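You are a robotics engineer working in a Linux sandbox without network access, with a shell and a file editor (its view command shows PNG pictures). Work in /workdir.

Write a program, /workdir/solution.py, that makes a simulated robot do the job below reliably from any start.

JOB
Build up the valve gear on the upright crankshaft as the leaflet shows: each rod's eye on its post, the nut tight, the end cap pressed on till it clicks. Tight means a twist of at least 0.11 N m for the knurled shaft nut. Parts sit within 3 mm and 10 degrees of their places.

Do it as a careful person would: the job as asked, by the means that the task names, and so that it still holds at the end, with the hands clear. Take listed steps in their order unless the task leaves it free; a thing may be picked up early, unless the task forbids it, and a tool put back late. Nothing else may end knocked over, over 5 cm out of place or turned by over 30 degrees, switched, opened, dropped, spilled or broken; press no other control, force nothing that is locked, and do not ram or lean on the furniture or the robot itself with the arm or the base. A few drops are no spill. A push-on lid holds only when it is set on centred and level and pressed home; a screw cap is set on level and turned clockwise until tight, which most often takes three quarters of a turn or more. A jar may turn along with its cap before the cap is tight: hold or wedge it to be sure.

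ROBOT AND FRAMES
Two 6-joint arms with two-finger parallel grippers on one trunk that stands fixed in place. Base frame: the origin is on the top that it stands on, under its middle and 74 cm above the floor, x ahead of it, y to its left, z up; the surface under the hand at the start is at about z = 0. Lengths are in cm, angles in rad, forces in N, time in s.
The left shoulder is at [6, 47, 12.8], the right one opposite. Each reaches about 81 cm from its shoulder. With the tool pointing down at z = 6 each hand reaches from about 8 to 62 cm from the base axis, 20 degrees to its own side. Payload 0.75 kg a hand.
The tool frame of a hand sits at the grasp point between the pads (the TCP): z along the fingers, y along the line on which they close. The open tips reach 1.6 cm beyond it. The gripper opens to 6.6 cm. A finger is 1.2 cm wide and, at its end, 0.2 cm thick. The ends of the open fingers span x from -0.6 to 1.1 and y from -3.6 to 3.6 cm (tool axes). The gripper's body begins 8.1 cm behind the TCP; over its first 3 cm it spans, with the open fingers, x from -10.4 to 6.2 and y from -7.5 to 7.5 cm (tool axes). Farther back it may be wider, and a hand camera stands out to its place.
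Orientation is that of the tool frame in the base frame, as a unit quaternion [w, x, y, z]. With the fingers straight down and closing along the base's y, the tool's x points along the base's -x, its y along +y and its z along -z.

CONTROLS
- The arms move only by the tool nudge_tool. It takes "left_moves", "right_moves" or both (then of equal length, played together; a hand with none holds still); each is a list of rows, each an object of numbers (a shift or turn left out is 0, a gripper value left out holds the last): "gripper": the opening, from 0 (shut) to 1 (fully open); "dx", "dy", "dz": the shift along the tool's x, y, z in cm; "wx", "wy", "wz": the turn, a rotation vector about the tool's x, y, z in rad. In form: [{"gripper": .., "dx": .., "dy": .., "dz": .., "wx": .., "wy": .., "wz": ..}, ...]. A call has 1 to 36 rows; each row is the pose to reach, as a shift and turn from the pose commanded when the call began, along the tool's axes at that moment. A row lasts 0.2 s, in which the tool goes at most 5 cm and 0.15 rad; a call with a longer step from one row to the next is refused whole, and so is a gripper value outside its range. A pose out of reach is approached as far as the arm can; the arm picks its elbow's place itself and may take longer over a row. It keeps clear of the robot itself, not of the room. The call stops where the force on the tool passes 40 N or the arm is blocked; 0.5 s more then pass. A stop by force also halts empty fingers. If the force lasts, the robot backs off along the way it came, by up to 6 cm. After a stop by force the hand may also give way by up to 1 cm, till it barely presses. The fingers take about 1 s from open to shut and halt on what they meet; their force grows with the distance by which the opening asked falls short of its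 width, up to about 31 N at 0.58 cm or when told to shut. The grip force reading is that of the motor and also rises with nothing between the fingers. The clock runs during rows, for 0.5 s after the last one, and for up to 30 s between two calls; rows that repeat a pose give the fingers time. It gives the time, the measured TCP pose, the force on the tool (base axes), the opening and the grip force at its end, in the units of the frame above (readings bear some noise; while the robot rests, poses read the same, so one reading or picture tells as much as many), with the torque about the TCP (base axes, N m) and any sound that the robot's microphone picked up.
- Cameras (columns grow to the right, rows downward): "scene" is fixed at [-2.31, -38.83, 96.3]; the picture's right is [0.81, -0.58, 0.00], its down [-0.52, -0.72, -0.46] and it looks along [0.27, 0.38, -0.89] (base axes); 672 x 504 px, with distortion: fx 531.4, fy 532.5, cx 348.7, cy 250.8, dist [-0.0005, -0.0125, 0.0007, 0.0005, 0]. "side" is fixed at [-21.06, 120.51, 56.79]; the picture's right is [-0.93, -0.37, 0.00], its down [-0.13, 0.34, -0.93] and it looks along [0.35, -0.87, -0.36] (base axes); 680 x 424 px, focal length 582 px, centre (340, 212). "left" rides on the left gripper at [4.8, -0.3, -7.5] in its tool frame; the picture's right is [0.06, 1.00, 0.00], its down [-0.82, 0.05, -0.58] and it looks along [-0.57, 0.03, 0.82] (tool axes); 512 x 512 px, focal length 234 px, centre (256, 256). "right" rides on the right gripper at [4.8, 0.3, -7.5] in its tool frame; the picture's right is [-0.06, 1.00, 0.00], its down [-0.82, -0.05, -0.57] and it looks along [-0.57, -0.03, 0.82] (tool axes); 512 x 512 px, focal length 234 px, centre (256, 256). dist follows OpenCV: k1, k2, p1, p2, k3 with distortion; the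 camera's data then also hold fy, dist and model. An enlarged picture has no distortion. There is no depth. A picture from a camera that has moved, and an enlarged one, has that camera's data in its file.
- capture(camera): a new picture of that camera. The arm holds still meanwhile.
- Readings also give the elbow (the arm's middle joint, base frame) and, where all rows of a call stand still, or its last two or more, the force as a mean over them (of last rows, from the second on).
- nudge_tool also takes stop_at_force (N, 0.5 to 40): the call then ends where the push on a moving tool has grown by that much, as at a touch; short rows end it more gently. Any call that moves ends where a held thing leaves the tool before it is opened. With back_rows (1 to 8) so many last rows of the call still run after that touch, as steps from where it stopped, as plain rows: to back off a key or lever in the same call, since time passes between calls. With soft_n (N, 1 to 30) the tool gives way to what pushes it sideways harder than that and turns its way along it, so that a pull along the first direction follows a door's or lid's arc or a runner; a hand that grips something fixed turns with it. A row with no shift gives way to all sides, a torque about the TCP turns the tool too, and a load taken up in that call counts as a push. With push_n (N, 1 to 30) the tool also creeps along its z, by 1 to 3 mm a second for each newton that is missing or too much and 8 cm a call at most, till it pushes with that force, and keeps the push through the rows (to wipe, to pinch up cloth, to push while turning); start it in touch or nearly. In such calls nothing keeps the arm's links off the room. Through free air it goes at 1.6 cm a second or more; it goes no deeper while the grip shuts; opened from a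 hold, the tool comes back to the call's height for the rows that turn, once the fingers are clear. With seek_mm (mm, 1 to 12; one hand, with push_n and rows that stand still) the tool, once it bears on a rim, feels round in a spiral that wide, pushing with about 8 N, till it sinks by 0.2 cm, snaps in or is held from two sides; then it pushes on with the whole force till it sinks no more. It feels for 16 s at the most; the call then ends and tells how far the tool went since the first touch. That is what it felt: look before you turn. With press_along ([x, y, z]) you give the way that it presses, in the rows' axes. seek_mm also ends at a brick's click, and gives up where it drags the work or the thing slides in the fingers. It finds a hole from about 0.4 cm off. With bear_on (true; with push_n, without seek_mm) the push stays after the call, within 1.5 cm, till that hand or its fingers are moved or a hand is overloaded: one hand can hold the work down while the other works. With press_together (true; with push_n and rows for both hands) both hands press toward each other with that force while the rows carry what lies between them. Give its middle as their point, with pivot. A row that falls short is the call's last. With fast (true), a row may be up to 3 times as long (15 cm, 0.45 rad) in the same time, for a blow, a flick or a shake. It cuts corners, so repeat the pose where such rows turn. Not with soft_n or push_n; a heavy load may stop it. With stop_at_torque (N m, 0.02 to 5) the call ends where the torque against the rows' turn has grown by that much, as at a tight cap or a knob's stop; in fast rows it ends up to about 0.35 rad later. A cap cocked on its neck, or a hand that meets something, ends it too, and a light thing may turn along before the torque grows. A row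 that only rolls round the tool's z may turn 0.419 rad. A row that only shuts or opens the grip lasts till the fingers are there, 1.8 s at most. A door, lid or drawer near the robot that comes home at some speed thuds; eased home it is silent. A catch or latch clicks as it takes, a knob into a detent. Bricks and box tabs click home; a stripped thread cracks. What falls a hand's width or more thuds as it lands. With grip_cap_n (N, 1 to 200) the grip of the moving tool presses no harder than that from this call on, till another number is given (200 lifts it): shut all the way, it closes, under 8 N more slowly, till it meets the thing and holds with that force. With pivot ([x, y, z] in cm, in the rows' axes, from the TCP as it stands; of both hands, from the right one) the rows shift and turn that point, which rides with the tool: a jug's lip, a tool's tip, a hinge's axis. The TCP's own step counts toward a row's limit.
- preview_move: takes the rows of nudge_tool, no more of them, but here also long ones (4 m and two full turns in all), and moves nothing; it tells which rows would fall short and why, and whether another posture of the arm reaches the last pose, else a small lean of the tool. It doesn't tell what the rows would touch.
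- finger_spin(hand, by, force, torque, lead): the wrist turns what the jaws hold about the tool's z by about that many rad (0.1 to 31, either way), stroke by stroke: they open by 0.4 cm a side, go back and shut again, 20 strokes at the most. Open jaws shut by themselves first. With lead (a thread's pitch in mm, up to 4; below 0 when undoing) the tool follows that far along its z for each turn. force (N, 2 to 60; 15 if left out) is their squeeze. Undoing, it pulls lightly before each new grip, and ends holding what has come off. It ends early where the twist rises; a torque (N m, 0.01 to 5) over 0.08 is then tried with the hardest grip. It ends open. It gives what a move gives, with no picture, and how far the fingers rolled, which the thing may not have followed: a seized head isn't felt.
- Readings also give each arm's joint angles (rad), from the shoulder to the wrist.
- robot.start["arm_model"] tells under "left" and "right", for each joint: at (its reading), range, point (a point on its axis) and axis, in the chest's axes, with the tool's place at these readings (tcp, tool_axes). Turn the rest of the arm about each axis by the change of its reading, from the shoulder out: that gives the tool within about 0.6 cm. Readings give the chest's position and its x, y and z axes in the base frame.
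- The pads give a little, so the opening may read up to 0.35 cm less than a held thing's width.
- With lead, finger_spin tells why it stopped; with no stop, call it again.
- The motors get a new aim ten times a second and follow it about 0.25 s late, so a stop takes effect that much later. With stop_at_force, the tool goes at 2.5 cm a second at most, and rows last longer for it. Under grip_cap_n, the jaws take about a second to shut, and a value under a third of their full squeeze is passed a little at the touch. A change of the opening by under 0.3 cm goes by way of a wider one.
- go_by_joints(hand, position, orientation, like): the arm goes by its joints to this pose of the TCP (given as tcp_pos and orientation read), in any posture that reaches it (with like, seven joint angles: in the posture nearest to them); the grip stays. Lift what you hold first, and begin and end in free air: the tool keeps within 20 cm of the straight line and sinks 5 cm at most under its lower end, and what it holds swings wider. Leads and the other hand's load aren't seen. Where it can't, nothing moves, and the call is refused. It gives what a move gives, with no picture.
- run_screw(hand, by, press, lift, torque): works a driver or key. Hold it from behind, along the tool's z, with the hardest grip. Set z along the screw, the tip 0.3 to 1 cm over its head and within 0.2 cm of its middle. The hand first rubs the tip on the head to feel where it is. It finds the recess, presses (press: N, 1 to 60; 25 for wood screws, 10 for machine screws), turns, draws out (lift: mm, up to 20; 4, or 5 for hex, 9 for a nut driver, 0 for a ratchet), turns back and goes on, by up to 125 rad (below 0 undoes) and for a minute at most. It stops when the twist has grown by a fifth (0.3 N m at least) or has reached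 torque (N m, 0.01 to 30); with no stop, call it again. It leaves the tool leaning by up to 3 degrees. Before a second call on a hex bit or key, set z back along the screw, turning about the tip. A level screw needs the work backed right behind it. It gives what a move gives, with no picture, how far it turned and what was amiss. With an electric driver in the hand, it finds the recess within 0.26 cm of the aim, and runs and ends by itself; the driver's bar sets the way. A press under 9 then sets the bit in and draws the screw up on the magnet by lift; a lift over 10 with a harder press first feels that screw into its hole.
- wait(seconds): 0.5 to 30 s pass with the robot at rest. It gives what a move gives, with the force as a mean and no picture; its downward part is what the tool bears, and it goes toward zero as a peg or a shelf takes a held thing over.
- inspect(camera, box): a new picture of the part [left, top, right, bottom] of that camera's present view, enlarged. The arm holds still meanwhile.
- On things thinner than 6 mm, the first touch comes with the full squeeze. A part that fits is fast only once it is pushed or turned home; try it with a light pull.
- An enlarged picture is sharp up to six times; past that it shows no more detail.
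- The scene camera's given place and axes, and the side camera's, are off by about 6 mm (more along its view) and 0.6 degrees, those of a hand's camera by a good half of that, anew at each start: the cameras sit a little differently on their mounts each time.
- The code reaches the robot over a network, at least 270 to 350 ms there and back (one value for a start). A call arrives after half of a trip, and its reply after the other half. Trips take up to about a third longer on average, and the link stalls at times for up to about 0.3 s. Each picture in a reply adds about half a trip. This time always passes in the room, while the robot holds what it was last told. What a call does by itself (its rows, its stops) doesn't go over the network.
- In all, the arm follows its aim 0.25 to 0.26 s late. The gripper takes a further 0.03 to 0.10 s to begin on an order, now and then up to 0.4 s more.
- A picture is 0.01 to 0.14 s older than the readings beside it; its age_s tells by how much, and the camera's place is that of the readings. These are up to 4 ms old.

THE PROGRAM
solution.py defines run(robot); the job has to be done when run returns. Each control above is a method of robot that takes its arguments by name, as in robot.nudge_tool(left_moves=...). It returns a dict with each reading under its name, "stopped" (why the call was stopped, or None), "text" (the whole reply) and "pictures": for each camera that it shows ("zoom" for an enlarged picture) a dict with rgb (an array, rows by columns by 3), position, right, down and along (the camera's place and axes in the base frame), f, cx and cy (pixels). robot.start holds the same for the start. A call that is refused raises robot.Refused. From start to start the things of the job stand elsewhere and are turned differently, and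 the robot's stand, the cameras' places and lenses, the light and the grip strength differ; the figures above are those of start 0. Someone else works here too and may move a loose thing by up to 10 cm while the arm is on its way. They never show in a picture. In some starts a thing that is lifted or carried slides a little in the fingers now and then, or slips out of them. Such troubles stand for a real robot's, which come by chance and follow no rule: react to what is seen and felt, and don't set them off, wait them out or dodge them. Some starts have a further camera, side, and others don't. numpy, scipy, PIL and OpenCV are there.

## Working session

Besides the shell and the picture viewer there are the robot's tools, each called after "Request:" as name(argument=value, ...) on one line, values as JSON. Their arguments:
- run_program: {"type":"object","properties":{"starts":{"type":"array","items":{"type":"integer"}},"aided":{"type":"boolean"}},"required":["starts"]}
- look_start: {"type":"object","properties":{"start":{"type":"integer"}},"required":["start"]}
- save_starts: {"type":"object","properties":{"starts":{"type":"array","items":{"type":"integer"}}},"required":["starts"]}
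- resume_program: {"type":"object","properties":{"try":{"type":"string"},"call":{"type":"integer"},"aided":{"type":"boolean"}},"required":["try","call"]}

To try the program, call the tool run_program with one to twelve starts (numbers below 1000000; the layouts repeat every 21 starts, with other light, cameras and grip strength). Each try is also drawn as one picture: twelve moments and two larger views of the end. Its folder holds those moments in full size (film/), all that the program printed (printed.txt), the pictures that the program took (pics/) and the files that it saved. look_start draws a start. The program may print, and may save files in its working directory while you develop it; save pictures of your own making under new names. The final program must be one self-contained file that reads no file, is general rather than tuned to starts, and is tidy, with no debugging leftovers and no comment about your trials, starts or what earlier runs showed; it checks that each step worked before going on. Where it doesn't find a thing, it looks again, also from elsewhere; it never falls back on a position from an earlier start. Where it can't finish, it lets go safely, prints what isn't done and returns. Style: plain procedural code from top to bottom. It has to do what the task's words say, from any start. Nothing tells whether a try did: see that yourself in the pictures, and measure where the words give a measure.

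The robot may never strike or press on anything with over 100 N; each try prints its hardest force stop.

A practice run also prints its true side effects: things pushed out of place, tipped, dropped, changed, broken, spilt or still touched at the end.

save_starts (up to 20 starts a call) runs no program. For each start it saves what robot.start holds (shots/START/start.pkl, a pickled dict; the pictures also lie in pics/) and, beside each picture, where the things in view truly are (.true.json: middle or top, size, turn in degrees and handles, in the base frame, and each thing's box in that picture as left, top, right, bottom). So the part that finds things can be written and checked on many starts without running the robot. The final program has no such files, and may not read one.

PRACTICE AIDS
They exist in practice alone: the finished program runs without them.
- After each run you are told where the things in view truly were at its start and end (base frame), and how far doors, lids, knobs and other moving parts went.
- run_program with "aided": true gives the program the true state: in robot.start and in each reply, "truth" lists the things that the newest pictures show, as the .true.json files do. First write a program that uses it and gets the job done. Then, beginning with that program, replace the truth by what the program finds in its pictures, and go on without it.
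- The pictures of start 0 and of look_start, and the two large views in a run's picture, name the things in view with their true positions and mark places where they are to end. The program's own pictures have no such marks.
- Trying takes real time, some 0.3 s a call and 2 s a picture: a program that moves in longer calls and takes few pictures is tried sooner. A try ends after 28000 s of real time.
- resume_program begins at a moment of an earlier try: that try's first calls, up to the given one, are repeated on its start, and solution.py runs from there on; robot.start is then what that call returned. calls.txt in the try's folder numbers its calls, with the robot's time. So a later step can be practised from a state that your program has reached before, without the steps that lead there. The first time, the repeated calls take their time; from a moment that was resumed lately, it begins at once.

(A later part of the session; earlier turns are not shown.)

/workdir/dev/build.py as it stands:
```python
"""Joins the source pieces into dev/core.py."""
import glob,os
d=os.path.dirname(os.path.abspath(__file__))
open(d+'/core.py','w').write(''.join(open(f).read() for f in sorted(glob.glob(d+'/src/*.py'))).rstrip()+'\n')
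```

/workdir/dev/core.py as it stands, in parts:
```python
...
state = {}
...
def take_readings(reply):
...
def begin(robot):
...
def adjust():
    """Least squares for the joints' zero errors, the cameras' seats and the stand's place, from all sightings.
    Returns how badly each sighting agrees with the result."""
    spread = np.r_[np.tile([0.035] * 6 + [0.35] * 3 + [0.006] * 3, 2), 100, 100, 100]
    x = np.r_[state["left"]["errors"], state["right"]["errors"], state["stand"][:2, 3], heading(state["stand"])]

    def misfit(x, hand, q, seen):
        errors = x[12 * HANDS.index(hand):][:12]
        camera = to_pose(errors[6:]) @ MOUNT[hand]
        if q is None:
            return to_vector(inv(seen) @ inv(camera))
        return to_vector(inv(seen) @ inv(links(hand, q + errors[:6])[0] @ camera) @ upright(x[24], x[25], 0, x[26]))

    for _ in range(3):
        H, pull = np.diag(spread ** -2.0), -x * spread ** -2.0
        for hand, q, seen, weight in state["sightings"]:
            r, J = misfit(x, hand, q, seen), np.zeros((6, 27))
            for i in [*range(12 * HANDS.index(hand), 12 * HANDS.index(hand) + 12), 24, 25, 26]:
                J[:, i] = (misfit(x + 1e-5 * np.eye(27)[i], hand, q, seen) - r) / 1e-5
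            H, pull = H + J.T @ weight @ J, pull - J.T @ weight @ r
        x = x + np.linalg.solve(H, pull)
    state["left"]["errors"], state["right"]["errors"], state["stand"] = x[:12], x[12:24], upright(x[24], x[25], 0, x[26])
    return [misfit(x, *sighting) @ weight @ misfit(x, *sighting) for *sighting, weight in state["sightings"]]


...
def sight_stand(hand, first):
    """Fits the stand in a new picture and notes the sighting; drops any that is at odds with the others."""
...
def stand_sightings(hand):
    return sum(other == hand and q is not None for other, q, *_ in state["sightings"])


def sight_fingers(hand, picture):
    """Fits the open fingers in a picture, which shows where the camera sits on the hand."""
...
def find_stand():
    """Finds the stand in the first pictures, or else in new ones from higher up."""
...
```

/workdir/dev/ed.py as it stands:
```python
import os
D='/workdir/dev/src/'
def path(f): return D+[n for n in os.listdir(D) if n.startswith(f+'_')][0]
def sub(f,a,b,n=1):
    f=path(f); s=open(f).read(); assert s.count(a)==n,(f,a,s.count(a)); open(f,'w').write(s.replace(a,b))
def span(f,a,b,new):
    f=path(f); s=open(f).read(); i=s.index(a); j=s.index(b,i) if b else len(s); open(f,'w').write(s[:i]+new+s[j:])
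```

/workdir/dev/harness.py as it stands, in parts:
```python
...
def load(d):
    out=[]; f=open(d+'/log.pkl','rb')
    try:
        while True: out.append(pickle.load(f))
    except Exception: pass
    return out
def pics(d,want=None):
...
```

Request:
run_program(starts=[24,4,6,9,11,12,13,15,16,17,19,20], aided=true)

```text
start 24: the program ran to its end; ended at 44 s after 26 calls; force stops 0; side effects: none; picture: runs/017_start24/film.png
truly, at the start (base frame, cm): bronze bearing bush middle [48.0, 16.0, 0.6], turned 158.0 degrees; bright eccentric sheave middle [26.3, 40.9, 1.0], turned -152.0 degrees; bronze strap rod middle [18.5, 27.5, 0.5], turned 172.0 degrees; black eccentric sheave middle [45.8, 7.6, 0.6], turned -36.0 degrees; bronze strap rod middle [35.0, 38.7, 0.9], turned -90.0 degrees; flanged steel collar middle [18.5, 1.1, 0.6], turned -107.0 degrees; brass pump sheave middle [30.0, -30.3, 0.6], turned 105.0 degrees; green pump rod middle [42.0, 39.4, 0.9], turned -90.0 degrees; flanged steel collar middle [46.7, 0.7, 0.6], turned 103.0 degrees; solid flywheel middle [14.8, -19.9, 0.7], turned 0.0 degrees; black drive coupling middle [48.2, -17.1, 0.5], turned -174.0 degrees; knurled shaft nut middle [25.0, -23.6, 1.0], turned 57.0 degrees; domed end cap middle [25.8, -7.0, 1.2], turned -90.0 degrees; crankshaft stand middle [30.5, 9.5, 9.8], turned -90.0 degrees; shallow grey tray middle [35.0, -16.5, 0.7], turned -90.0 degrees; shallow red tray middle [35.0, 35.5, 0.7], turned -90.0 degrees
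truly, at the end (base frame, cm): bronze bearing bush middle [48.0, 16.0, 0.6], turned 158.0 degrees; bright eccentric sheave middle [26.3, 40.9, 1.0], turned -152.0 degrees; bronze strap rod middle [18.5, 27.5, 0.5], turned 172.0 degrees; black eccentric sheave middle [45.8, 7.6, 0.6], turned -36.0 degrees; bronze strap rod middle [35.0, 38.7, 0.9], turned -90.0 degrees; flanged steel collar middle [18.5, 1.1, 0.6], turned -107.0 degrees; brass pump sheave middle [30.0, -30.3, 0.6], turned 105.0 degrees; green pump rod middle [42.0, 39.4, 0.9], turned -90.0 degrees; flanged steel collar middle [46.7, 0.7, 0.6], turned 103.0 degrees; solid flywheel middle [14.8, -19.9, 0.7], turned 0.0 degrees; black drive coupling middle [48.2, -17.1, 0.5], turned -174.0 degrees; knurled shaft nut middle [25.0, -23.6, 1.0], turned 57.0 degrees; domed end cap middle [25.8, -7.0, 1.2], turned -90.0 degrees; shallow red tray middle [35.0, 35.5, 0.7], turned -90.0 degrees; yellow duster middle [56.2, 42.5, 1.9], its own corners [[65.4, 48.7, 1.5], [64.6, 38.0, 0.3], [45.4, 36.5, 0.6], [60.3, 52.5, 1.5]], 30% lying open; blue sock middle [40.0, 57.0, 0.3], its own corners (two of the hem, then the upper outer ends) [[21.9, 61.3, 0.6], [39.3, 48.5, 0.2], [59.4, 58.4, 0.3], [55.6, 65.0, 0.6]], the middle of its top edge [37.2, 58.1, 0.2], 100% lying open
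wall 76 cpu 12

start 4: the program ran to its end; ended at 47 s after 26 calls; force stops 0; side effects: none; picture: runs/017_start4/film.png
truly, at the start (base frame, cm): bronze bearing bush middle [20.4, 33.0, 0.6], turned -95.0 degrees; bright eccentric sheave middle [18.9, 14.9, 0.6], turned -32.0 degrees; bronze strap rod middle [28.0, 28.7, 0.9], turned -90.0 degrees; black eccentric sheave middle [48.4, 15.9, 0.6], turned 18.0 degrees; bronze strap rod middle [35.0, 28.7, 0.9], turned -90.0 degrees; flanged steel collar middle [31.7, -20.0, 1.0], turned -63.0 degrees; brass pump sheave middle [20.1, -17.6, 0.6], turned -63.0 degrees; green pump rod middle [42.0, 29.4, 0.9], turned -90.0 degrees; flanged steel collar middle [31.9, -28.4, 1.0], turned 26.0 degrees; solid flywheel middle [20.5, -29.6, 0.7], turned 119.0 degrees; black drive coupling middle [43.9, -5.7, 0.5], turned -120.0 degrees; knurled shaft nut middle [42.6, -11.3, 0.6], turned 68.0 degrees; domed end cap middle [13.3, -14.4, 0.8], turned -123.0 degrees; crankshaft stand middle [30.5, -0.5, 9.8], turned -90.0 degrees; shallow grey tray middle [35.1, -26.5, 0.7], turned -90.0 degrees; shallow red tray middle [35.0, 25.5, 0.7], turned -90.0 degrees
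truly, at the end (base frame, cm): bronze bearing bush middle [20.4, 33.0, 0.6], turned -95.0 degrees; bright eccentric sheave middle [18.9, 14.9, 0.6], turned -32.0 degrees; bronze strap rod middle [28.0, 28.7, 0.9], turned -90.0 degrees; black eccentric sheave middle [48.4, 15.9, 0.6], turned 18.0 degrees; bronze strap rod middle [35.0, 28.7, 0.9], turned -90.0 degrees; flanged steel collar middle [31.7, -20.0, 1.0], turned -63.0 degrees; brass pump sheave middle [20.1, -17.6, 0.6], turned -63.0 degrees; green pump rod middle [42.0, 29.4, 0.9], turned -90.0 degrees; flanged steel collar middle [31.9, -28.4, 1.0], turned 26.0 degrees; solid flywheel middle [20.5, -29.6, 0.7], turned 119.0 degrees; black drive coupling middle [43.9, -5.7, 0.5], turned -120.0 degrees; knurled shaft nut middle [42.6, -11.3, 0.6], turned 68.0 degrees; domed end cap middle [13.3, -14.4, 0.8], turned -123.0 degrees; blue sock middle [40.0, 46.9, 0.3], its own corners (two of the hem, then the upper outer ends) [[21.9, 51.3, 0.6], [39.4, 38.5, 0.2], [59.4, 48.4, 0.3], [55.7, 55.0, 0.6]], the middle of its top edge [37.2, 48.1, 0.2], 100% lying open; shallow grey tray middle [35.1, -26.5, 0.7], turned -90.0 degrees; shallow red tray middle [35.0, 25.5, 0.7], turned -90.0 degrees
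wall 83 cpu 12

start 6: the program ran to its end; ended at 47 s after 26 calls; force stops 0; side effects: none; picture: runs/017_start6/film.png
truly, at the start (base frame, cm): bronze bearing bush middle [20.7, 32.9, 0.6], turned -97.0 degrees; bright eccentric sheave middle [30.5, 22.6, 1.0], turned -15.0 degrees; bronze strap rod middle [45.5, 4.6, 0.5], turned -113.0 degrees; black eccentric sheave middle [19.0, 26.6, 0.6], turned 92.0 degrees; bronze strap rod middle [15.3, 14.5, 0.5], turned -101.0 degrees; flanged steel collar middle [32.5, -18.0, 1.0], turned 2.0 degrees; brass pump sheave middle [18.6, 1.1, 0.6], turned -176.0 degrees; green pump rod middle [37.7, 36.7, 0.9], turned -131.0 degrees; flanged steel collar middle [42.5, -39.3, 0.6], turned -104.0 degrees; solid flywheel middle [11.5, -28.2, 0.7], turned 19.0 degrees; black drive coupling middle [28.0, -23.8, 0.9], turned -91.0 degrees; knurled shaft nut middle [40.6, -4.9, 0.6], turned 40.0 degrees; domed end cap middle [38.7, -27.1, 1.2], turned 75.0 degrees; shallow grey tray middle [35.0, -21.5, 0.7], turned -90.0 degrees; crankshaft stand middle [30.5, 4.5, 9.8], turned -90.0 degrees; shallow red tray middle [35.0, 30.5, 0.7], turned -90.0 degrees
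truly, at the end (base frame, cm): bronze bearing bush middle [20.7, 32.9, 0.6], turned -97.0 degrees; bright eccentric sheave middle [30.5, 22.6, 1.0], turned -15.0 degrees; bronze strap rod middle [45.5, 4.6, 0.5], turned -113.0 degrees; black eccentric sheave middle [19.0, 26.6, 0.6], turned 92.0 degrees; bronze strap rod middle [15.3, 14.5, 0.5], turned -101.0 degrees; flanged steel collar middle [32.5, -18.0, 1.0], turned 2.0 degrees; brass pump sheave middle [18.6, 1.1, 0.6], turned -176.0 degrees; green pump rod middle [37.7, 36.7, 0.9], turned -131.0 degrees; flanged steel collar middle [42.5, -39.3, 0.6], turned -104.0 degrees; solid flywheel middle [11.5, -28.2, 0.7], turned 19.0 degrees; black drive coupling middle [28.0, -23.8, 0.9], turned -91.0 degrees; knurled shaft nut middle [40.6, -4.9, 0.6], turned 40.0 degrees; domed end cap middle [38.7, -27.1, 1.2], turned 75.0 degrees; shallow red tray middle [35.0, 30.5, 0.7], turned -90.0 degrees; yellow duster middle [56.2, 37.5, 1.9], its own corners [[65.4, 43.7, 1.5], [64.6, 33.0, 0.3], [45.4, 31.5, 0.6], [60.3, 47.5, 1.5]], 30% lying open; blue sock middle [40.0, 52.0, 0.3], its own corners (two of the hem, then the upper outer ends) [[21.9, 56.3, 0.6], [39.3, 43.5, 0.2], [59.4, 53.4, 0.3], [55.6, 60.0, 0.6]], the middle of its top edge [37.2, 53.1, 0.2], 100% lying open
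wall 77 cpu 12

start 9: the program ran to its end; ended at 45 s after 26 calls; force stops 0; side effects: none; picture: runs/017_start9/film.png
truly, at the start (base frame, cm): bronze bearing bush middle [19.6, 22.8, 0.6], turned 132.0 degrees; bright eccentric sheave middle [8.4, 34.3, 0.6], turned -97.0 degrees; bronze strap rod middle [28.0, 38.7, 0.9], turned -90.0 degrees; black eccentric sheave middle [55.3, 15.6, 0.6], turned -175.0 degrees; bronze strap rod middle [35.0, 38.7, 0.9], turned -90.0 degrees; flanged steel collar middle [17.9, 8.2, 0.6], turned -51.0 degrees; brass pump sheave middle [47.7, 2.9, 0.6], turned 15.0 degrees; green pump rod middle [42.0, 39.4, 0.9], turned -90.0 degrees; flanged steel collar middle [45.4, 15.2, 0.6], turned -40.0 degrees; solid flywheel middle [41.6, -12.7, 1.1], turned 92.0 degrees; black drive coupling middle [11.3, -2.0, 0.5], turned -180.0 degrees; knurled shaft nut middle [34.8, -12.6, 1.0], turned -155.0 degrees; domed end cap middle [9.7, -23.2, 0.8], turned 63.0 degrees; shallow grey tray middle [35.0, -16.5, 0.7], turned -90.0 degrees; crankshaft stand middle [30.5, 9.5, 9.8], turned -90.0 degrees; shallow red tray middle [35.0, 35.5, 0.7], turned -90.0 degrees
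truly, at the end (base frame, cm): bronze bearing bush middle [19.6, 22.8, 0.6], turned 132.0 degrees; bright eccentric sheave middle [8.4, 34.3, 0.6], turned -97.0 degrees; bronze strap rod middle [28.0, 38.7, 0.9], turned -90.0 degrees; black eccentric sheave middle [55.3, 15.6, 0.6], turned -175.0 degrees; bronze strap rod middle [35.0, 38.7, 0.9], turned -90.0 degrees; flanged steel collar middle [17.9, 8.2, 0.6], turned -51.0 degrees; brass pump sheave middle [47.7, 2.9, 0.6], turned 15.0 degrees; green pump rod middle [42.0, 39.4, 0.9], turned -90.0 degrees; flanged steel collar middle [45.4, 15.2, 0.6], turned -40.0 degrees; solid flywheel middle [41.6, -12.7, 1.1], turned 92.0 degrees; black drive coupling middle [11.3, -2.0, 0.5], turned -180.0 degrees; knurled shaft nut middle [34.8, -12.6, 1.0], turned -155.0 degrees; domed end cap middle [9.7, -23.2, 0.8], turned 63.0 degrees; shallow red tray middle [35.0, 35.5, 0.7], turned -90.0 degrees; yellow duster middle [56.2, 42.5, 1.9], its own corners [[65.4, 48.7, 1.5], [64.6, 38.0, 0.3], [45.4, 36.5, 0.5], [60.3, 52.5, 1.5]], 30% lying open; blue sock middle [40.0, 57.0, 0.3], its own corners (two of the hem, then the upper outer ends) [[21.9, 61.3, 0.6], [39.3, 48.5, 0.2], [59.4, 58.4, 0.3], [55.6, 65.0, 0.6]], the middle of its top edge [37.2, 58.1, 0.2], 100% lying open
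wall 76 cpu 12

start 11: the program ran to its end; ended at 44 s after 26 calls; force stops 0; side effects: none; picture: runs/017_start11/film.png
truly, at the start (base frame, cm): bronze bearing bush middle [36.3, 4.5, 0.6], turned -173.0 degrees; bright eccentric sheave middle [14.0, 18.0, 0.6], turned 174.0 degrees; bronze strap rod middle [13.5, 26.1, 0.5], turned 174.0 degrees; black eccentric sheave middle [53.4, 25.7, 0.6], turned 114.0 degrees; bronze strap rod middle [26.0, 39.2, 0.9], turned 42.0 degrees; flanged steel collar middle [13.8, -23.5, 0.6], turned -124.0 degrees; brass pump sheave middle [13.9, -30.8, 0.6], turned -155.0 degrees; green pump rod middle [38.8, 19.2, 0.5], turned 4.0 degrees; flanged steel collar middle [30.0, -9.1, 1.0], turned -136.0 degrees; solid flywheel middle [37.8, -12.8, 1.1], turned -1.0 degrees; black drive coupling middle [14.8, -2.5, 0.5], turned -161.0 degrees; knurled shaft nut middle [22.5, -19.3, 1.0], turned 48.0 degrees; domed end cap middle [16.4, 3.1, 0.8], turned -21.0 degrees; shallow grey tray middle [30.0, -16.5, 0.7], turned -90.0 degrees; crankshaft stand middle [25.5, 9.5, 9.8], turned -90.0 degrees; valve gear leaflet middle [56.3, -8.8, 13.3], turned -85.0 degrees
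truly, at the end (base frame, cm): bronze bearing bush middle [36.3, 4.5, 0.6], turned -173.0 degrees; bright eccentric sheave middle [14.0, 18.0, 0.6], turned 174.0 degrees; bronze strap rod middle [13.5, 26.1, 0.5], turned 174.0 degrees; black eccentric sheave middle [53.4, 25.7, 0.6], turned 114.0 degrees; bronze strap rod middle [26.0, 39.2, 0.9], turned 42.0 degrees; flanged steel collar middle [13.8, -23.5, 0.6], turned -124.0 degrees; brass pump sheave middle [13.9, -30.8, 0.6], turned -155.0 degrees; green pump rod middle [38.8, 19.2, 0.5], turned 4.0 degrees; flanged steel collar middle [30.0, -9.1, 1.0], turned -136.0 degrees; solid flywheel middle [37.8, -12.8, 1.1], turned -1.0 degrees; black drive coupling middle [14.8, -2.5, 0.5], turned -161.0 degrees; knurled shaft nut middle [22.5, -19.3, 1.0], turned 48.0 degrees; domed end cap middle [16.4, 3.1, 0.8], turned -21.0 degrees; yellow duster middle [51.2, 42.4, 1.9], its own corners [[60.4, 48.7, 1.5], [59.7, 38.0, 0.3], [40.4, 36.5, 0.6], [55.3, 52.4, 1.5]], 30% lying open; shallow red tray middle [30.0, 35.5, 0.7], turned -90.0 degrees; blue sock middle [35.0, 56.9, 0.3], its own corners (two of the hem, then the upper outer ends) [[16.9, 61.3, 0.6], [34.4, 48.5, 0.2], [54.4, 58.4, 0.3], [50.7, 65.0, 0.6]], the middle of its top edge [32.2, 58.1, 0.2], 100% lying open
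wall 80 cpu 12

start 12: the program ran to its end; ended at 44 s after 26 calls; force stops 0; side effects: none; picture: runs/017_start12/film.png
truly, at the start (base frame, cm): bronze bearing bush middle [40.7, 19.0, 0.6], turned 166.0 degrees; bright eccentric sheave middle [17.1, 23.6, 0.6], turned 32.0 degrees; bronze strap rod middle [28.0, 38.7, 0.9], turned -90.0 degrees; black eccentric sheave middle [38.8, 45.0, 1.1], turned 110.0 degrees; bronze strap rod middle [37.1, 37.2, 0.9], turned -19.0 degrees; flanged steel collar middle [33.6, -13.6, 1.0], turned 63.0 degrees; brass pump sheave middle [42.0, 12.1, 0.6], turned 3.0 degrees; green pump rod middle [54.1, 18.9, 0.5], turned -175.0 degrees; flanged steel collar middle [11.0, -2.2, 0.6], turned -112.0 degrees; solid flywheel middle [42.7, -0.5, 0.7], turned 94.0 degrees; black drive coupling middle [41.3, -26.4, 0.9], turned -117.0 degrees; knurled shaft nut middle [22.2, -23.8, 0.6], turned 22.0 degrees; domed end cap middle [29.4, -18.4, 1.2], turned 11.0 degrees; crankshaft stand middle [30.5, 9.5, 9.8], turned -90.0 degrees; shallow grey tray middle [35.0, -16.5, 0.7], turned -90.0 degrees; shallow red tray middle [35.0, 35.5, 0.7], turned -90.0 degrees
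truly, at the end (base frame, cm): bronze bearing bush middle [40.7, 19.0, 0.6], turned 166.0 degrees; bright eccentric sheave middle [17.1, 23.6, 0.6], turned 32.0 degrees; bronze strap rod middle [28.0, 38.7, 0.9], turned -90.0 degrees; black eccentric sheave middle [38.8, 45.0, 1.1], turned 110.0 degrees; bronze strap rod middle [37.1, 37.2, 0.9], turned -19.0 degrees; flanged steel collar middle [33.6, -13.6, 1.0], turned 63.0 degrees; brass pump sheave middle [42.0, 12.1, 0.6], turned 3.0 degrees; green pump rod middle [54.1, 18.9, 0.5], turned -175.0 degrees; flanged steel collar middle [11.0, -2.2, 0.6], turned -112.0 degrees; solid flywheel middle [42.7, -0.5, 0.7], turned 94.0 degrees; black drive coupling middle [41.3, -26.4, 0.9], turned -117.0 degrees; knurled shaft nut middle [22.2, -23.8, 0.6], turned 22.0 degrees; domed end cap middle [29.4, -18.4, 1.2], turned 11.0 degrees; shallow red tray middle [35.0, 35.5, 0.7], turned -90.0 degrees; yellow duster middle [56.2, 42.4, 1.9], its own corners [[65.4, 48.7, 1.5], [64.7, 38.0, 0.3], [45.4, 36.5, 0.6], [60.3, 52.4, 1.5]], 30% lying open; blue sock middle [40.0, 56.9, 0.3], its own corners (two of the hem, then the upper outer ends) [[21.9, 61.3, 0.6], [39.4, 48.5, 0.2], [59.4, 58.4, 0.3], [55.7, 65.0, 0.6]], the middle of its top edge [37.2, 58.1, 0.2], 100% lying open
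wall 76 cpu 12

start 13: the program ran to its end; ended at 43 s after 26 calls; force stops 0; side effects: none; picture: runs/017_start13/film.png
truly, at the start (base frame, cm): bronze bearing bush middle [55.1, 18.9, 0.6], turned -55.0 degrees; bright eccentric sheave middle [21.2, 43.2, 0.6], turned 11.0 degrees; bronze strap rod middle [19.3, 33.5, 0.5], turned -88.0 degrees; black eccentric sheave middle [34.7, 25.6, 1.0], turned 2.0 degrees; bronze strap rod middle [35.0, 38.7, 0.9], turned -90.0 degrees; flanged steel collar middle [43.8, -0.1, 0.6], turned -117.0 degrees; brass pump sheave middle [40.2, -32.4, 0.6], turned 70.0 degrees; green pump rod middle [44.1, 10.7, 0.5], turned 71.0 degrees; flanged steel collar middle [28.2, -17.9, 1.0], turned 85.0 degrees; solid flywheel middle [40.8, -17.3, 1.1], turned -90.0 degrees; black drive coupling middle [43.7, -26.4, 0.9], turned 128.0 degrees; knurled shaft nut middle [19.9, -35.5, 0.6], turned -23.0 degrees; domed end cap middle [38.2, -26.9, 1.2], turned 26.0 degrees; shallow grey tray middle [35.0, -16.5, 0.7], turned -90.0 degrees; crankshaft stand middle [30.5, 9.5, 9.8], turned -90.0 degrees; valve gear leaflet middle [61.2, -12.6, 13.3], turned -88.0 degrees
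truly, at the end (base frame, cm): bronze bearing bush middle [55.1, 18.9, 0.6], turned -55.0 degrees; bright eccentric sheave middle [21.2, 43.2, 0.6], turned 11.0 degrees; bronze strap rod middle [19.3, 33.5, 0.5], turned -88.0 degrees; black eccentric sheave middle [34.7, 25.6, 1.0], turned 2.0 degrees; bronze strap rod middle [35.0, 38.7, 0.9], turned -90.0 degrees; flanged steel collar middle [43.8, -0.1, 0.6], turned -117.0 degrees; brass pump sheave middle [40.2, -32.4, 0.6], turned 70.0 degrees; green pump rod middle [44.1, 10.7, 0.5], turned 71.0 degrees; flanged steel collar middle [28.2, -17.9, 1.0], turned 85.0 degrees; solid flywheel middle [40.8, -17.3, 1.1], turned -90.0 degrees; black drive coupling middle [43.7, -26.4, 0.9], turned 128.0 degrees; knurled shaft nut middle [19.9, -35.5, 0.6], turned -23.0 degrees; domed end cap middle [38.2, -26.9, 1.2], turned 26.0 degrees; shallow red tray middle [35.0, 35.5, 0.7], turned -90.0 degrees; yellow duster middle [56.2, 42.4, 1.9], its own corners [[65.4, 48.7, 1.5], [64.7, 38.0, 0.3], [45.4, 36.5, 0.6], [60.3, 52.4, 1.5]], 30% lying open; blue sock middle [40.0, 56.9, 0.3], its own corners (two of the hem, then the upper outer ends) [[21.9, 61.3, 0.6], [39.4, 48.5, 0.2], [59.4, 58.4, 0.3], [55.7, 65.0, 0.6]], the middle of its top edge [37.2, 58.1, 0.2], 100% lying open
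wall 77 cpu 12

start 15: the program ran to its end; ended at 40 s after 26 calls; force stops 0; side effects: none; picture: runs/017_start15/film.png
truly, at the start (base frame, cm): bronze bearing bush middle [41.5, 10.1, 0.6], turned 9.0 degrees; bright eccentric sheave middle [32.2, 25.7, 1.0], turned -135.0 degrees; bronze strap rod middle [11.3, 13.9, 0.5], turned -128.0 degrees; black eccentric sheave middle [38.8, 27.0, 1.0], turned 158.0 degrees; bronze strap rod middle [29.5, 36.2, 0.9], turned -134.0 degrees; flanged steel collar middle [47.4, 13.5, 0.6], turned -28.0 degrees; brass pump sheave middle [42.5, -26.2, 1.0], turned -14.0 degrees; green pump rod middle [42.0, 39.4, 0.9], turned -90.0 degrees; flanged steel collar middle [38.0, -11.5, 1.0], turned -25.0 degrees; solid flywheel middle [43.2, -1.1, 0.7], turned 179.0 degrees; black drive coupling middle [10.5, -8.8, 0.5], turned 65.0 degrees; knurled shaft nut middle [43.8, -10.3, 1.0], turned 162.0 degrees; domed end cap middle [29.1, -6.8, 1.2], turned -62.0 degrees; crankshaft stand middle [30.5, 9.5, 9.8], turned -90.0 degrees; shallow grey tray middle [35.1, -17.7, 0.7], turned -90.0 degrees; shallow red tray middle [35.0, 35.5, 0.7], turned -90.0 degrees
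truly, at the end (base frame, cm): bronze bearing bush middle [41.5, 10.1, 0.6], turned 9.0 degrees; bright eccentric sheave middle [32.2, 25.7, 1.0], turned -135.0 degrees; bronze strap rod middle [11.3, 13.9, 0.5], turned -128.0 degrees; black eccentric sheave middle [38.8, 27.0, 1.0], turned 158.0 degrees; bronze strap rod middle [29.5, 36.2, 0.9], turned -134.0 degrees; flanged steel collar middle [47.4, 13.5, 0.6], turned -28.0 degrees; brass pump sheave middle [42.5, -26.2, 1.0], turned -14.0 degrees; green pump rod middle [42.0, 39.4, 0.9], turned -90.0 degrees; flanged steel collar middle [38.0, -11.5, 1.0], turned -25.0 degrees; solid flywheel middle [43.2, -1.1, 0.7], turned 179.0 degrees; black drive coupling middle [10.5, -8.8, 0.5], turned 65.0 degrees; knurled shaft nut middle [43.8, -10.3, 1.0], turned 162.0 degrees; domed end cap middle [29.1, -6.8, 1.2], turned -62.0 degrees; shallow red tray middle [35.0, 35.5, 0.7], turned -90.0 degrees; yellow duster middle [56.2, 42.5, 1.9], its own corners [[65.4, 48.7, 1.5], [64.6, 38.0, 0.3], [45.4, 36.5, 0.5], [60.3, 52.5, 1.5]], 30% lying open; blue sock middle [40.0, 57.0, 0.3], its own corners (two of the hem, then the upper outer ends) [[21.9, 61.3, 0.6], [39.3, 48.5, 0.2], [59.4, 58.4, 0.3], [55.6, 65.0, 0.6]], the middle of its top edge [37.2, 58.1, 0.2], 100% lying open
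wall 72 cpu 12

start 16: the program ran to its end; ended at 45 s after 26 calls; force stops 0; side effects: none; picture: runs/017_start16/film.png
truly, at the start (base frame, cm): bronze bearing bush middle [51.0, 21.0, 0.6], turned -13.0 degrees; bright eccentric sheave middle [38.1, 28.5, 1.0], turned -144.0 degrees; bronze strap rod middle [28.0, 38.7, 0.9], turned -90.0 degrees; black eccentric sheave middle [45.7, 5.9, 0.6], turned 102.0 degrees; bronze strap rod middle [37.5, 38.3, 0.9], turned -33.0 degrees; flanged steel collar middle [29.8, -9.7, 1.0], turned -154.0 degrees; brass pump sheave middle [42.6, -10.9, 1.0], turned 137.0 degrees; green pump rod middle [59.4, 23.2, 0.5], turned 3.0 degrees; flanged steel collar middle [34.0, -37.0, 0.6], turned -85.0 degrees; solid flywheel middle [21.2, -15.8, 0.7], turned -86.0 degrees; black drive coupling middle [38.6, -22.7, 0.9], turned 128.0 degrees; knurled shaft nut middle [17.6, -5.1, 0.6], turned 113.0 degrees; domed end cap middle [45.6, 10.6, 0.8], turned -120.0 degrees; crankshaft stand middle [30.5, 9.5, 9.8], turned -90.0 degrees; shallow grey tray middle [35.6, -16.6, 0.7], turned -88.0 degrees; shallow red tray middle [35.0, 35.5, 0.7], turned -90.0 degrees
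truly, at the end (base frame, cm): bronze bearing bush middle [51.0, 21.0, 0.6], turned -13.0 degrees; bright eccentric sheave middle [38.1, 28.5, 1.0], turned -144.0 degrees; bronze strap rod middle [28.0, 38.7, 0.9], turned -90.0 degrees; black eccentric sheave middle [45.7, 5.9, 0.6], turned 102.0 degrees; bronze strap rod middle [37.5, 38.3, 0.9], turned -33.0 degrees; flanged steel collar middle [29.8, -9.7, 1.0], turned -154.0 degrees; brass pump sheave middle [42.6, -10.9, 1.0], turned 137.0 degrees; green pump rod middle [59.4, 23.2, 0.5], turned 3.0 degrees; flanged steel collar middle [34.0, -37.0, 0.6], turned -85.0 degrees; solid flywheel middle [21.2, -15.8, 0.7], turned -86.0 degrees; black drive coupling middle [38.6, -22.7, 0.9], turned 128.0 degrees; knurled shaft nut middle [17.6, -5.1, 0.6], turned 113.0 degrees; domed end cap middle [45.6, 10.6, 0.8], turned -120.0 degrees; shallow red tray middle [35.0, 35.5, 0.7], turned -90.0 degrees; yellow duster middle [56.2, 42.5, 1.9], its own corners [[65.4, 48.7, 1.5], [64.6, 38.0, 0.3], [45.4, 36.5, 0.6], [60.3, 52.5, 1.5]], 30% lying open; blue sock middle [40.0, 57.0, 0.3], its own corners (two of the hem, then the upper outer ends) [[21.9, 61.3, 0.6], [39.3, 48.5, 0.2], [59.4, 58.4, 0.3], [55.6, 65.0, 0.6]], the middle of its top edge [37.2, 58.1, 0.2], 100% lying open
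wall 84 cpu 13

start 17: the program ran to its end; ended at 43 s after 26 calls; force stops 0; side effects: none; picture: runs/017_start17/film.png
truly, at the start (base frame, cm): bronze bearing bush middle [40.9, 16.9, 0.6], turned -74.0 degrees; bright eccentric sheave middle [18.8, 17.1, 0.6], turned 90.0 degrees; bronze strap rod middle [24.7, 37.5, 0.9], turned -88.0 degrees; black eccentric sheave middle [45.5, 0.4, 0.6], turned -129.0 degrees; bronze strap rod middle [33.9, 38.7, 0.9], turned 75.0 degrees; flanged steel collar middle [45.3, 7.2, 0.6], turned -102.0 degrees; brass pump sheave middle [13.9, -3.6, 0.6], turned 94.0 degrees; green pump rod middle [58.5, 22.4, 0.5], turned 30.0 degrees; flanged steel collar middle [13.5, -22.7, 0.6], turned 162.0 degrees; solid flywheel middle [31.8, -32.0, 0.7], turned -90.0 degrees; black drive coupling middle [16.4, 9.0, 0.5], turned 153.0 degrees; knurled shaft nut middle [27.0, -14.2, 1.0], turned -80.0 degrees; domed end cap middle [19.9, 0.7, 0.8], turned 48.0 degrees; crankshaft stand middle [30.5, 9.5, 9.8], turned -90.0 degrees; shallow grey tray middle [35.0, -16.5, 0.7], turned -90.0 degrees; shallow red tray middle [31.8, 34.6, 0.7], turned -88.0 degrees
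truly, at the end (base frame, cm): bronze bearing bush middle [40.9, 16.9, 0.6], turned -74.0 degrees; bright eccentric sheave middle [18.8, 17.1, 0.6], turned 90.0 degrees; bronze strap rod middle [24.7, 37.5, 0.9], turned -88.0 degrees; black eccentric sheave middle [45.5, 0.4, 0.6], turned -129.0 degrees; bronze strap rod middle [33.9, 38.7, 0.9], turned 75.0 degrees; flanged steel collar middle [45.3, 7.2, 0.6], turned -102.0 degrees; brass pump sheave middle [13.9, -3.6, 0.6], turned 94.0 degrees; green pump rod middle [58.5, 22.4, 0.5], turned 30.0 degrees; flanged steel collar middle [13.5, -22.7, 0.6], turned 162.0 degrees; solid flywheel middle [31.8, -32.0, 0.7], turned -90.0 degrees; black drive coupling middle [16.4, 9.0, 0.5], turned 153.0 degrees; knurled shaft nut middle [27.0, -14.2, 1.0], turned -80.0 degrees; domed end cap middle [19.9, 0.7, 0.8], turned 48.0 degrees; shallow red tray middle [31.8, 34.6, 0.7], turned -88.0 degrees; yellow duster middle [56.2, 42.4, 1.9], its own corners [[65.4, 48.7, 1.5], [64.7, 38.0, 0.3], [45.4, 36.5, 0.5], [60.3, 52.5, 1.5]], 30% lying open; blue sock middle [40.0, 56.9, 0.3], its own corners (two of the hem, then the upper outer ends) [[21.9, 61.3, 0.6], [39.4, 48.5, 0.2], [59.4, 58.4, 0.3], [55.7, 65.0, 0.6]], the middle of its top edge [37.2, 58.1, 0.2], 100% lying open
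wall 78 cpu 12

start 19: the program ran to its end; ended at 44 s after 26 calls; force stops 0; side effects: none; picture: runs/017_start19/film.png
truly, at the start (base frame, cm): bronze bearing bush middle [48.2, 11.4, 0.6], turned 52.0 degrees; bright eccentric sheave middle [43.1, 28.3, 1.1], turned 4.0 degrees; bronze strap rod middle [28.8, 36.6, 0.9], turned -161.0 degrees; black eccentric sheave middle [16.5, 22.5, 0.6], turned -47.0 degrees; bronze strap rod middle [58.0, 22.1, 0.5], turned 62.0 degrees; flanged steel collar middle [43.0, -36.7, 0.6], turned -144.0 degrees; brass pump sheave middle [42.8, 1.4, 0.6], turned -18.0 degrees; green pump rod middle [41.6, 39.0, 1.0], turned -89.0 degrees; flanged steel collar middle [49.1, 17.7, 0.6], turned 81.0 degrees; solid flywheel middle [44.0, -20.9, 1.1], turned 25.0 degrees; black drive coupling middle [12.2, -9.8, 0.5], turned 99.0 degrees; knurled shaft nut middle [44.7, -5.7, 1.0], turned -127.0 degrees; domed end cap middle [31.4, -35.6, 0.8], turned -30.0 degrees; crankshaft stand middle [30.5, 9.5, 9.8], turned -90.0 degrees; shallow grey tray middle [36.8, -14.7, 0.7], turned -91.0 degrees; shallow red tray middle [34.7, 34.9, 0.7], turned -89.0 degrees
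truly, at the end (base frame, cm): bronze bearing bush middle [48.2, 11.4, 0.6], turned 52.0 degrees; bright eccentric sheave middle [43.1, 28.3, 1.1], turned 4.0 degrees; bronze strap rod middle [28.8, 36.6, 0.9], turned -161.0 degrees; black eccentric sheave middle [16.5, 22.5, 0.6], turned -47.0 degrees; bronze strap rod middle [58.0, 22.1, 0.5], turned 62.0 degrees; flanged steel collar middle [43.0, -36.7, 0.6], turned -144.0 degrees; brass pump sheave middle [42.8, 1.4, 0.6], turned -18.0 degrees; green pump rod middle [41.6, 39.0, 1.0], turned -89.0 degrees; flanged steel collar middle [49.1, 17.7, 0.6], turned 81.0 degrees; solid flywheel middle [44.0, -20.9, 1.1], turned 25.0 degrees; black drive coupling middle [12.2, -9.8, 0.5], turned 99.0 degrees; knurled shaft nut middle [44.7, -5.7, 1.0], turned -127.0 degrees; domed end cap middle [31.4, -35.6, 0.8], turned -30.0 degrees; shallow red tray middle [34.7, 34.9, 0.7], turned -89.0 degrees; yellow duster middle [56.2, 42.5, 1.9], its own corners [[65.4, 48.7, 1.5], [64.6, 38.0, 0.3], [45.4, 36.5, 0.6], [60.3, 52.5, 1.5]], 31% lying open; blue sock middle [40.0, 57.0, 0.3], its own corners (two of the hem, then the upper outer ends) [[21.9, 61.3, 0.6], [39.3, 48.5, 0.2], [59.4, 58.4, 0.3], [55.6, 65.0, 0.6]], the middle of its top edge [37.2, 58.1, 0.2], 100% lying open
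wall 76 cpu 12

start 20: the program ran to its end; ended at 43 s after 26 calls; force stops 0; side effects: none; picture: runs/017_start20/film.png
truly, at the start (base frame, cm): bronze bearing bush middle [37.3, 30.1, 1.1], turned 14.0 degrees; bright eccentric sheave middle [40.2, 41.3, 1.1], turned 164.0 degrees; bronze strap rod middle [12.3, 25.6, 0.5], turned 77.0 degrees; black eccentric sheave middle [16.8, 11.0, 0.6], turned -120.0 degrees; bronze strap rod middle [31.0, 41.8, 0.9], turned -141.0 degrees; flanged steel collar middle [25.4, -9.9, 1.0], turned 111.0 degrees; brass pump sheave middle [30.1, -19.8, 1.0], turned -162.0 degrees; green pump rod middle [45.6, 17.5, 0.5], turned 159.0 degrees; flanged steel collar middle [42.0, 5.3, 0.6], turned 83.0 degrees; solid flywheel middle [37.5, -24.4, 1.1], turned -139.0 degrees; black drive coupling middle [24.9, -31.5, 0.5], turned -113.0 degrees; knurled shaft nut middle [43.4, -11.1, 1.0], turned 63.0 degrees; domed end cap middle [17.8, -5.5, 0.8], turned -87.0 degrees; crankshaft stand middle [30.5, 9.5, 9.8], turned -90.0 degrees; shallow grey tray middle [34.2, -18.3, 0.7], turned -93.0 degrees; shallow red tray middle [35.0, 35.5, 0.7], turned -90.0 degrees
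truly, at the end (base frame, cm): bronze bearing bush middle [37.3, 30.1, 1.1], turned 14.0 degrees; bright eccentric sheave middle [40.2, 41.3, 1.1], turned 164.0 degrees; bronze strap rod middle [12.3, 25.6, 0.5], turned 77.0 degrees; black eccentric sheave middle [16.8, 11.0, 0.6], turned -120.0 degrees; bronze strap rod middle [31.0, 41.8, 0.9], turned -141.0 degrees; flanged steel collar middle [25.4, -9.9, 1.0], turned 111.0 degrees; brass pump sheave middle [30.1, -19.8, 1.0], turned -162.0 degrees; green pump rod middle [45.6, 17.5, 0.5], turned 159.0 degrees; flanged steel collar middle [42.0, 5.3, 0.6], turned 83.0 degrees; solid flywheel middle [37.5, -24.4, 1.1], turned -139.0 degrees; black drive coupling middle [24.9, -31.5, 0.5], turned -113.0 degrees; knurled shaft nut middle [43.4, -11.1, 1.0], turned 63.0 degrees; domed end cap middle [17.8, -5.5, 0.8], turned -87.0 degrees; shallow red tray middle [35.0, 35.5, 0.7], turned -90.0 degrees; yellow duster middle [56.2, 42.5, 1.9], its own corners [[65.4, 48.7, 1.5], [64.6, 38.0, 0.3], [45.4, 36.5, 0.6], [60.3, 52.5, 1.5]], 30% lying open; blue sock middle [40.0, 57.0, 0.3], its own corners (two of the hem, then the upper outer ends) [[21.9, 61.3, 0.6], [39.3, 48.5, 0.2], [59.4, 58.4, 0.3], [55.6, 65.0, 0.6]], the middle of its top edge [37.2, 58.1, 0.2], 100% lying open
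wall 73 cpu 11
```

```bash
cd /workdir; cat runs/017_start24/out.txt; tail -n 3 runs/017_start{4,6,9}/out.txt
```

```text
[0] stand score 0.84
[0] fingers left 0.86
[3] sight left 0.84
[3] sight left 0.84
[5] sight left 0.84
[5] sight left 0.84
[7] sight left 0.84
[7] sight left 0.84
[9] sight left 0.83
[9] sight left 0.83
[11] sight left 0.84
[11] sight left 0.84
[13] sight left 0.85
[13] sight left 0.85
[15] sight left 0.84
[15] sight left 0.84
[17] sight left 0.84
[17] sight left 0.84
[19] sight left 0.84
[19] sight left 0.84
[21] sight left 0.84
[21] sight left 0.84
[23] sight left 0.84
[23] sight left 0.84
[25] sight left 0.85
[25] sight left 0.85
[25] Not done, because the left hand's camera does not make out the stand: bush, bright sheave, bronze rod, black sheave, bronze rod, collar, brass sheave, green rod, collar, flywheel, coupling, nut, cap.
==> runs/017_start4/out.txt <==
[25] sight left 0.81
[25] sight left 0.81
[25] Not done, because the left hand's camera does not make out the stand: bush, bright sheave, bronze rod, black sheave, bronze rod, collar, brass sheave, green rod, collar, flywheel, coupling, nut, cap.

==> runs/017_start6/out.txt <==
[25] sight left 0.82
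[25] sight left 0.82
[25] Not done, because the left hand's camera does not make out the stand: bush, bright sheave, bronze rod, black sheave, bronze rod, collar, brass sheave, green rod, collar, flywheel, coupling, nut, cap.

==> runs/017_start9/out.txt <==
[25] sight left 0.83
[25] sight left 0.83
[25] Not done, because the left hand's camera does not make out the stand: bush, bright sheave, bronze rod, black sheave, bronze rod, collar, brass sheave, green rod, collar, flywheel, coupling, nut, cap.
```

```bash
cd /workdir && diff dev/src_016/f_calibrate.py dev/src/f_calibrate.py; grep -n "def sight_stand" -A 18 dev/core.py; head -20 runs/016_start1/out.txt
```

```text
79c79,80
<     """Least squares for the joints' zero errors, the cameras' seats and the stand's place, from all sightings."""
---
>     """Least squares for the joints' zero errors, the cameras' seats and the stand's place, from all sightings.
>     Returns how badly each sighting agrees with the result."""
98a100
>     return [misfit(x, *sighting) @ weight @ misfit(x, *sighting) for *sighting, weight in state["sightings"]]
107c109
<     """Fits the stand in a new picture and notes the sighting."""
---
>     """Fits the stand in a new picture and notes the sighting; drops any that is at odds with the others."""
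113c115,116
<         if score > 0.68 and norm((camera @ T - state["stand"])[:3, 3]) < 7:
---
>         print('sight',hand,'%.2f'%score)
>         if score > 0.72 and norm((camera @ T - state["stand"])[:3, 3]) < 7:
115,117c118,123
<             adjust()
<             return True
<     return False
---
>             misfits = [misfit * (q is not None) for misfit, (_, q, *_) in zip(adjust(), state["sightings"])]
>             print('misfits',np.array(misfits).round())
>             if stand_sightings(hand) > 3 and max(misfits) > 30:
>                 del state["sightings"][np.argmax(misfits)]
>                 adjust()
>             return
120c126,130
< def sight_fingers(hand):
---
> def stand_sightings(hand):
>     return sum(other == hand and q is not None for other, q, *_ in state["sightings"])
> 
> 
> def sight_fingers(hand, picture):
122,124c132,136
<     picture = photograph(hand, apply(tool_pose(hand), grid([0], [-4.4, 4.4], [0, TIP])))
<     T, score, doubt = fit([picture], finger_edges(state[hand]["width"]), inv(camera_mount(hand)), 14, 0.1, [0.3] * 3 + [0.004] * 3)
<     if score > 0.75:
---
>     fits = [fit([picture], finger_edges(state[hand]["width"]), inv(shifted(MOUNT[hand], shift)), 8, 0.1, [0.3] * 3 + [0.004] * 3)
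>             for shift in grid([-0.5, 0, 0.5], [-0.3, 0.3], [-0.5, 0, 0.5])]
>     T, score, doubt = max(fits, key=lambda f: f[1])
>     print('fingers',hand,'%.2f'%score)
>     if score > 0.78:
126a139
>     return score > 0.78
131c144,145
<     target, tried, count = apply(state["stand"], (0, 0, 5)), [], 0
---
>     target, tried = apply(state["stand"], (0, 0, 5)), []
>     fingers_seen = sight_fingers(hand, state["robot"].start["pictures"][hand])
133c147,148
<     for _ in range(wanted + 4):
---
>     while len(tried) < wanted + 6 and (stand_sightings(hand) < wanted or not fingers_seen):
>         first = stand_sightings(hand) == 0
136,139c151,154
<         views = [q for q in views if q is not None and clearance(hand, q) > (3 if count else 5)]
<         if count:
<             q = max(views, key=lambda q: min(norm((q - old) * [2, 2, 2, 1.5, 1.5, 0.6]) for old in tried))
<         else:
---
>         views = [q for q in views if q is not None and clearance(hand, q) > (5 if first else 3)]
>         if not views:
>             break
>         if first:
140a156,157
>         else:
>             q = max(views, key=lambda q: min(norm((q - old) * [2, 2, 2, 1.5, 1.5, 0.6]) for old in tried))
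143,146c160,162
<         count += sight_stand(hand, count == 0)
<         if count == wanted:
<             break
<     if count < 2:
---
>         sight_stand(hand, first)
>         fingers_seen = fingers_seen or sight_fingers(hand, photograph(hand))
>     if stand_sightings(hand) < 2:
148d163
<     sight_fingers(hand)
939:def sight_stand(hand, first):
940-    """Fits the stand in a new picture and notes the sighting; drops any that is at odds with the others."""
941-    picture, camera, covered = photograph(hand, None if first else stand_corners(), 1.3), camera_pose(hand), behind_fingers(hand)
942-    for T in (None if first else state["stand"], None):
943-        T = inv(camera) @ (search_stand(picture, camera, covered)[1] if T is None else T)
944-        T = fit([picture], PLATE, T, 16, 0.3, (1, 1, 1, 0.04, 0.04, 0.04), covered, 1.5)[0]
945-        T, score, doubt = fit([picture], bare_stand(), T, 6, 0.15, (0.5, 0.5, 0.5, 0.04, 0.04, 0.04), covered)
946-        print('sight',hand,'%.2f'%score)
947-        if score > 0.72 and norm((camera @ T - state["stand"])[:3, 3]) < 7:
948-            state["sightings"].append((hand, state[hand]["q"], T, inv(doubt + np.diag([0.06] * 3 + [0.002] * 3) ** 2)))
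949-            misfits = [misfit * (q is not None) for misfit, (_, q, *_) in zip(adjust(), state["sightings"])]
950-            print('misfits',np.array(misfits).round())
951-            if stand_sightings(hand) > 3 and max(misfits) > 30:
952-                del state["sightings"][np.argmax(misfits)]
953-                adjust()
954-            return
955-
956-
957-def stand_sightings(hand):
[0] stand score 0.84
[29] stand [29.497  4.632  0.   ] -0.005473958853544713
[61] loose [('collar', 0.94), ('flywheel', 1.07), ('coupling', 0.81), ('cap', 0.7), ('bright sheave', 0.83), ('nut', 0.9), ('collar', 0.92), ('cap', 0.43), ('bush', 0.86), ('bronze rod', 0.86), ('black sheave', 0.7), ('bright sheave', 0.8), ('bronze rod', 0.82), ('green rod', 0.87)]
[61] CHECKPOINT step0 call 61 t 108.7
[63] look bush 0.80 [-0.078 -0.333 -0.241  0.005  0.004  0.   ]
[63] take bush left direct True [54.131 15.493 -0.054] lean 0.00
[66] at grasp [ 0.027  0.112 -0.074]
[67] width 2.49 24.6
[71] held bush 0.83 [-0.032 -0.033  0.054  0.007 -0.     0.001]
[72] stand  0.84 [ 0.032 -0.237  0.231 -0.002  0.001 -0.   ]
[74] peck 19.65 [0 0 0] [ 0.039 -0.196 18.816] [-2.3, 1.9, -0.6]
[76] peck 17.1 [0 0 0] [-0.026 -0.028 16.355] [-3.0, 4.9, -0.3]
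[78] bottom [-0.048 -0.063  2.205] [1.1, -2.5, 3.6]
[80] seat bush 0.83 [-0.056 -0.016  0.001  0.005  0.002  0.   ]
[81] DONE 0 bush
[81] CHECKPOINT step1 call 81 t 142.3
[85] look brass sheave 0.75 [-0.    -0.008 -0.002 -0.001 -0.001  0.019]
[89] look bright sheave 0.84 [-0.     0.001 -0.001  0.001  0.     0.   ]
[89] take bright sheave left direct True [15.432 24.294 -0.062] lean 0.00
[91] at grasp [-0.032 -0.106  0.067]
```

```bash
cd /workdir && python3 - <<'E'
import sys; sys.path.insert(0,'dev')
from ed import *
sub('f',"H, pull = np.diag(spread ** -2.0), -x * spread ** -2.0","H, pull = np.diag(spread ** -2.0), -np.r_[x[:24], 0, 0, 0] * spread ** -2.0")
E
python3 dev/build.py
cat > /tmp/c.py <<'E'
import sys; sys.path.insert(0,'/workdir/dev')
import harness,core,numpy as np
from core import *
np.set_printoptions(precision=3,suppress=True,linewidth=200)
for run in sys.argv[1:]:
    P=harness.pics(run,range(0,14)); start=dict(harness.load(run)[0][3]); start['pictures']={p['cam']:p for p in P if p['n']==0}
    class R: pass
    R.start=start; begin(R); find_stand(); print(state['stand'][:3,3]); h=[p['cam'] for p in P if p['n']>0][0]
    sight_fingers(h,start['pictures'][h]); print(state['stand'][:3,3],state[h]['errors'])
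    for p in P:
        if p['n']>0:
            take_readings(p['read']); core.photograph=lambda *a,p=p:p; sight_stand(h,stand_sightings(h)==0)
    print(state['stand'][:3,3],state[h]['errors'])
E
python3 /tmp/c.py runs/017_start24 runs/017_start4
```

```text
stand score 0.84
[29.366  9.702  0.   ]
fingers left 0.86
[29.366  9.702  0.   ] [ 0.     0.     0.     0.     0.     0.    -0.302  0.126  0.493 -0.    -0.     0.   ]
sight left 0.84
misfits [0. 0.]
sight left 0.84
misfits [0. 3. 2.]
sight left 0.84
misfits [0. 4. 6. 1.]
sight left 0.83
misfits [0. 5. 5. 2. 1.]
sight left 0.84
misfits [0. 6. 6. 2. 1. 1.]
sight left 0.85
misfits [ 0. 10.  6.  2.  1.  1.  2.]
[28.191  9.276  0.   ] [ 0.    -0.012  0.016  0.036  0.     0.052 -0.324  0.145  0.516 -0.002 -0.002 -0.001]
stand score 0.84
[27.663  0.465  0.   ]
fingers left 0.86
[27.663  0.465  0.   ] [ 0.     0.     0.     0.     0.     0.     0.075  0.004 -0.028 -0.001  0.     0.001]
sight left 0.79
misfits [0. 0.]
sight left 0.78
misfits [0. 4. 3.]
sight left 0.80
misfits [0. 5. 6. 2.]
sight left 0.81
misfits [0. 4. 7. 6. 4.]
sight left 0.84
misfits [0. 6. 8. 6. 5. 1.]
sight left 0.81
misfits [0. 5. 8. 6. 5. 4. 3.]
[28.215 -0.327  0.   ] [ 0.    -0.005  0.003 -0.01   0.04  -0.03   0.051  0.023  0.022 -0.001  0.002  0.002]
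```

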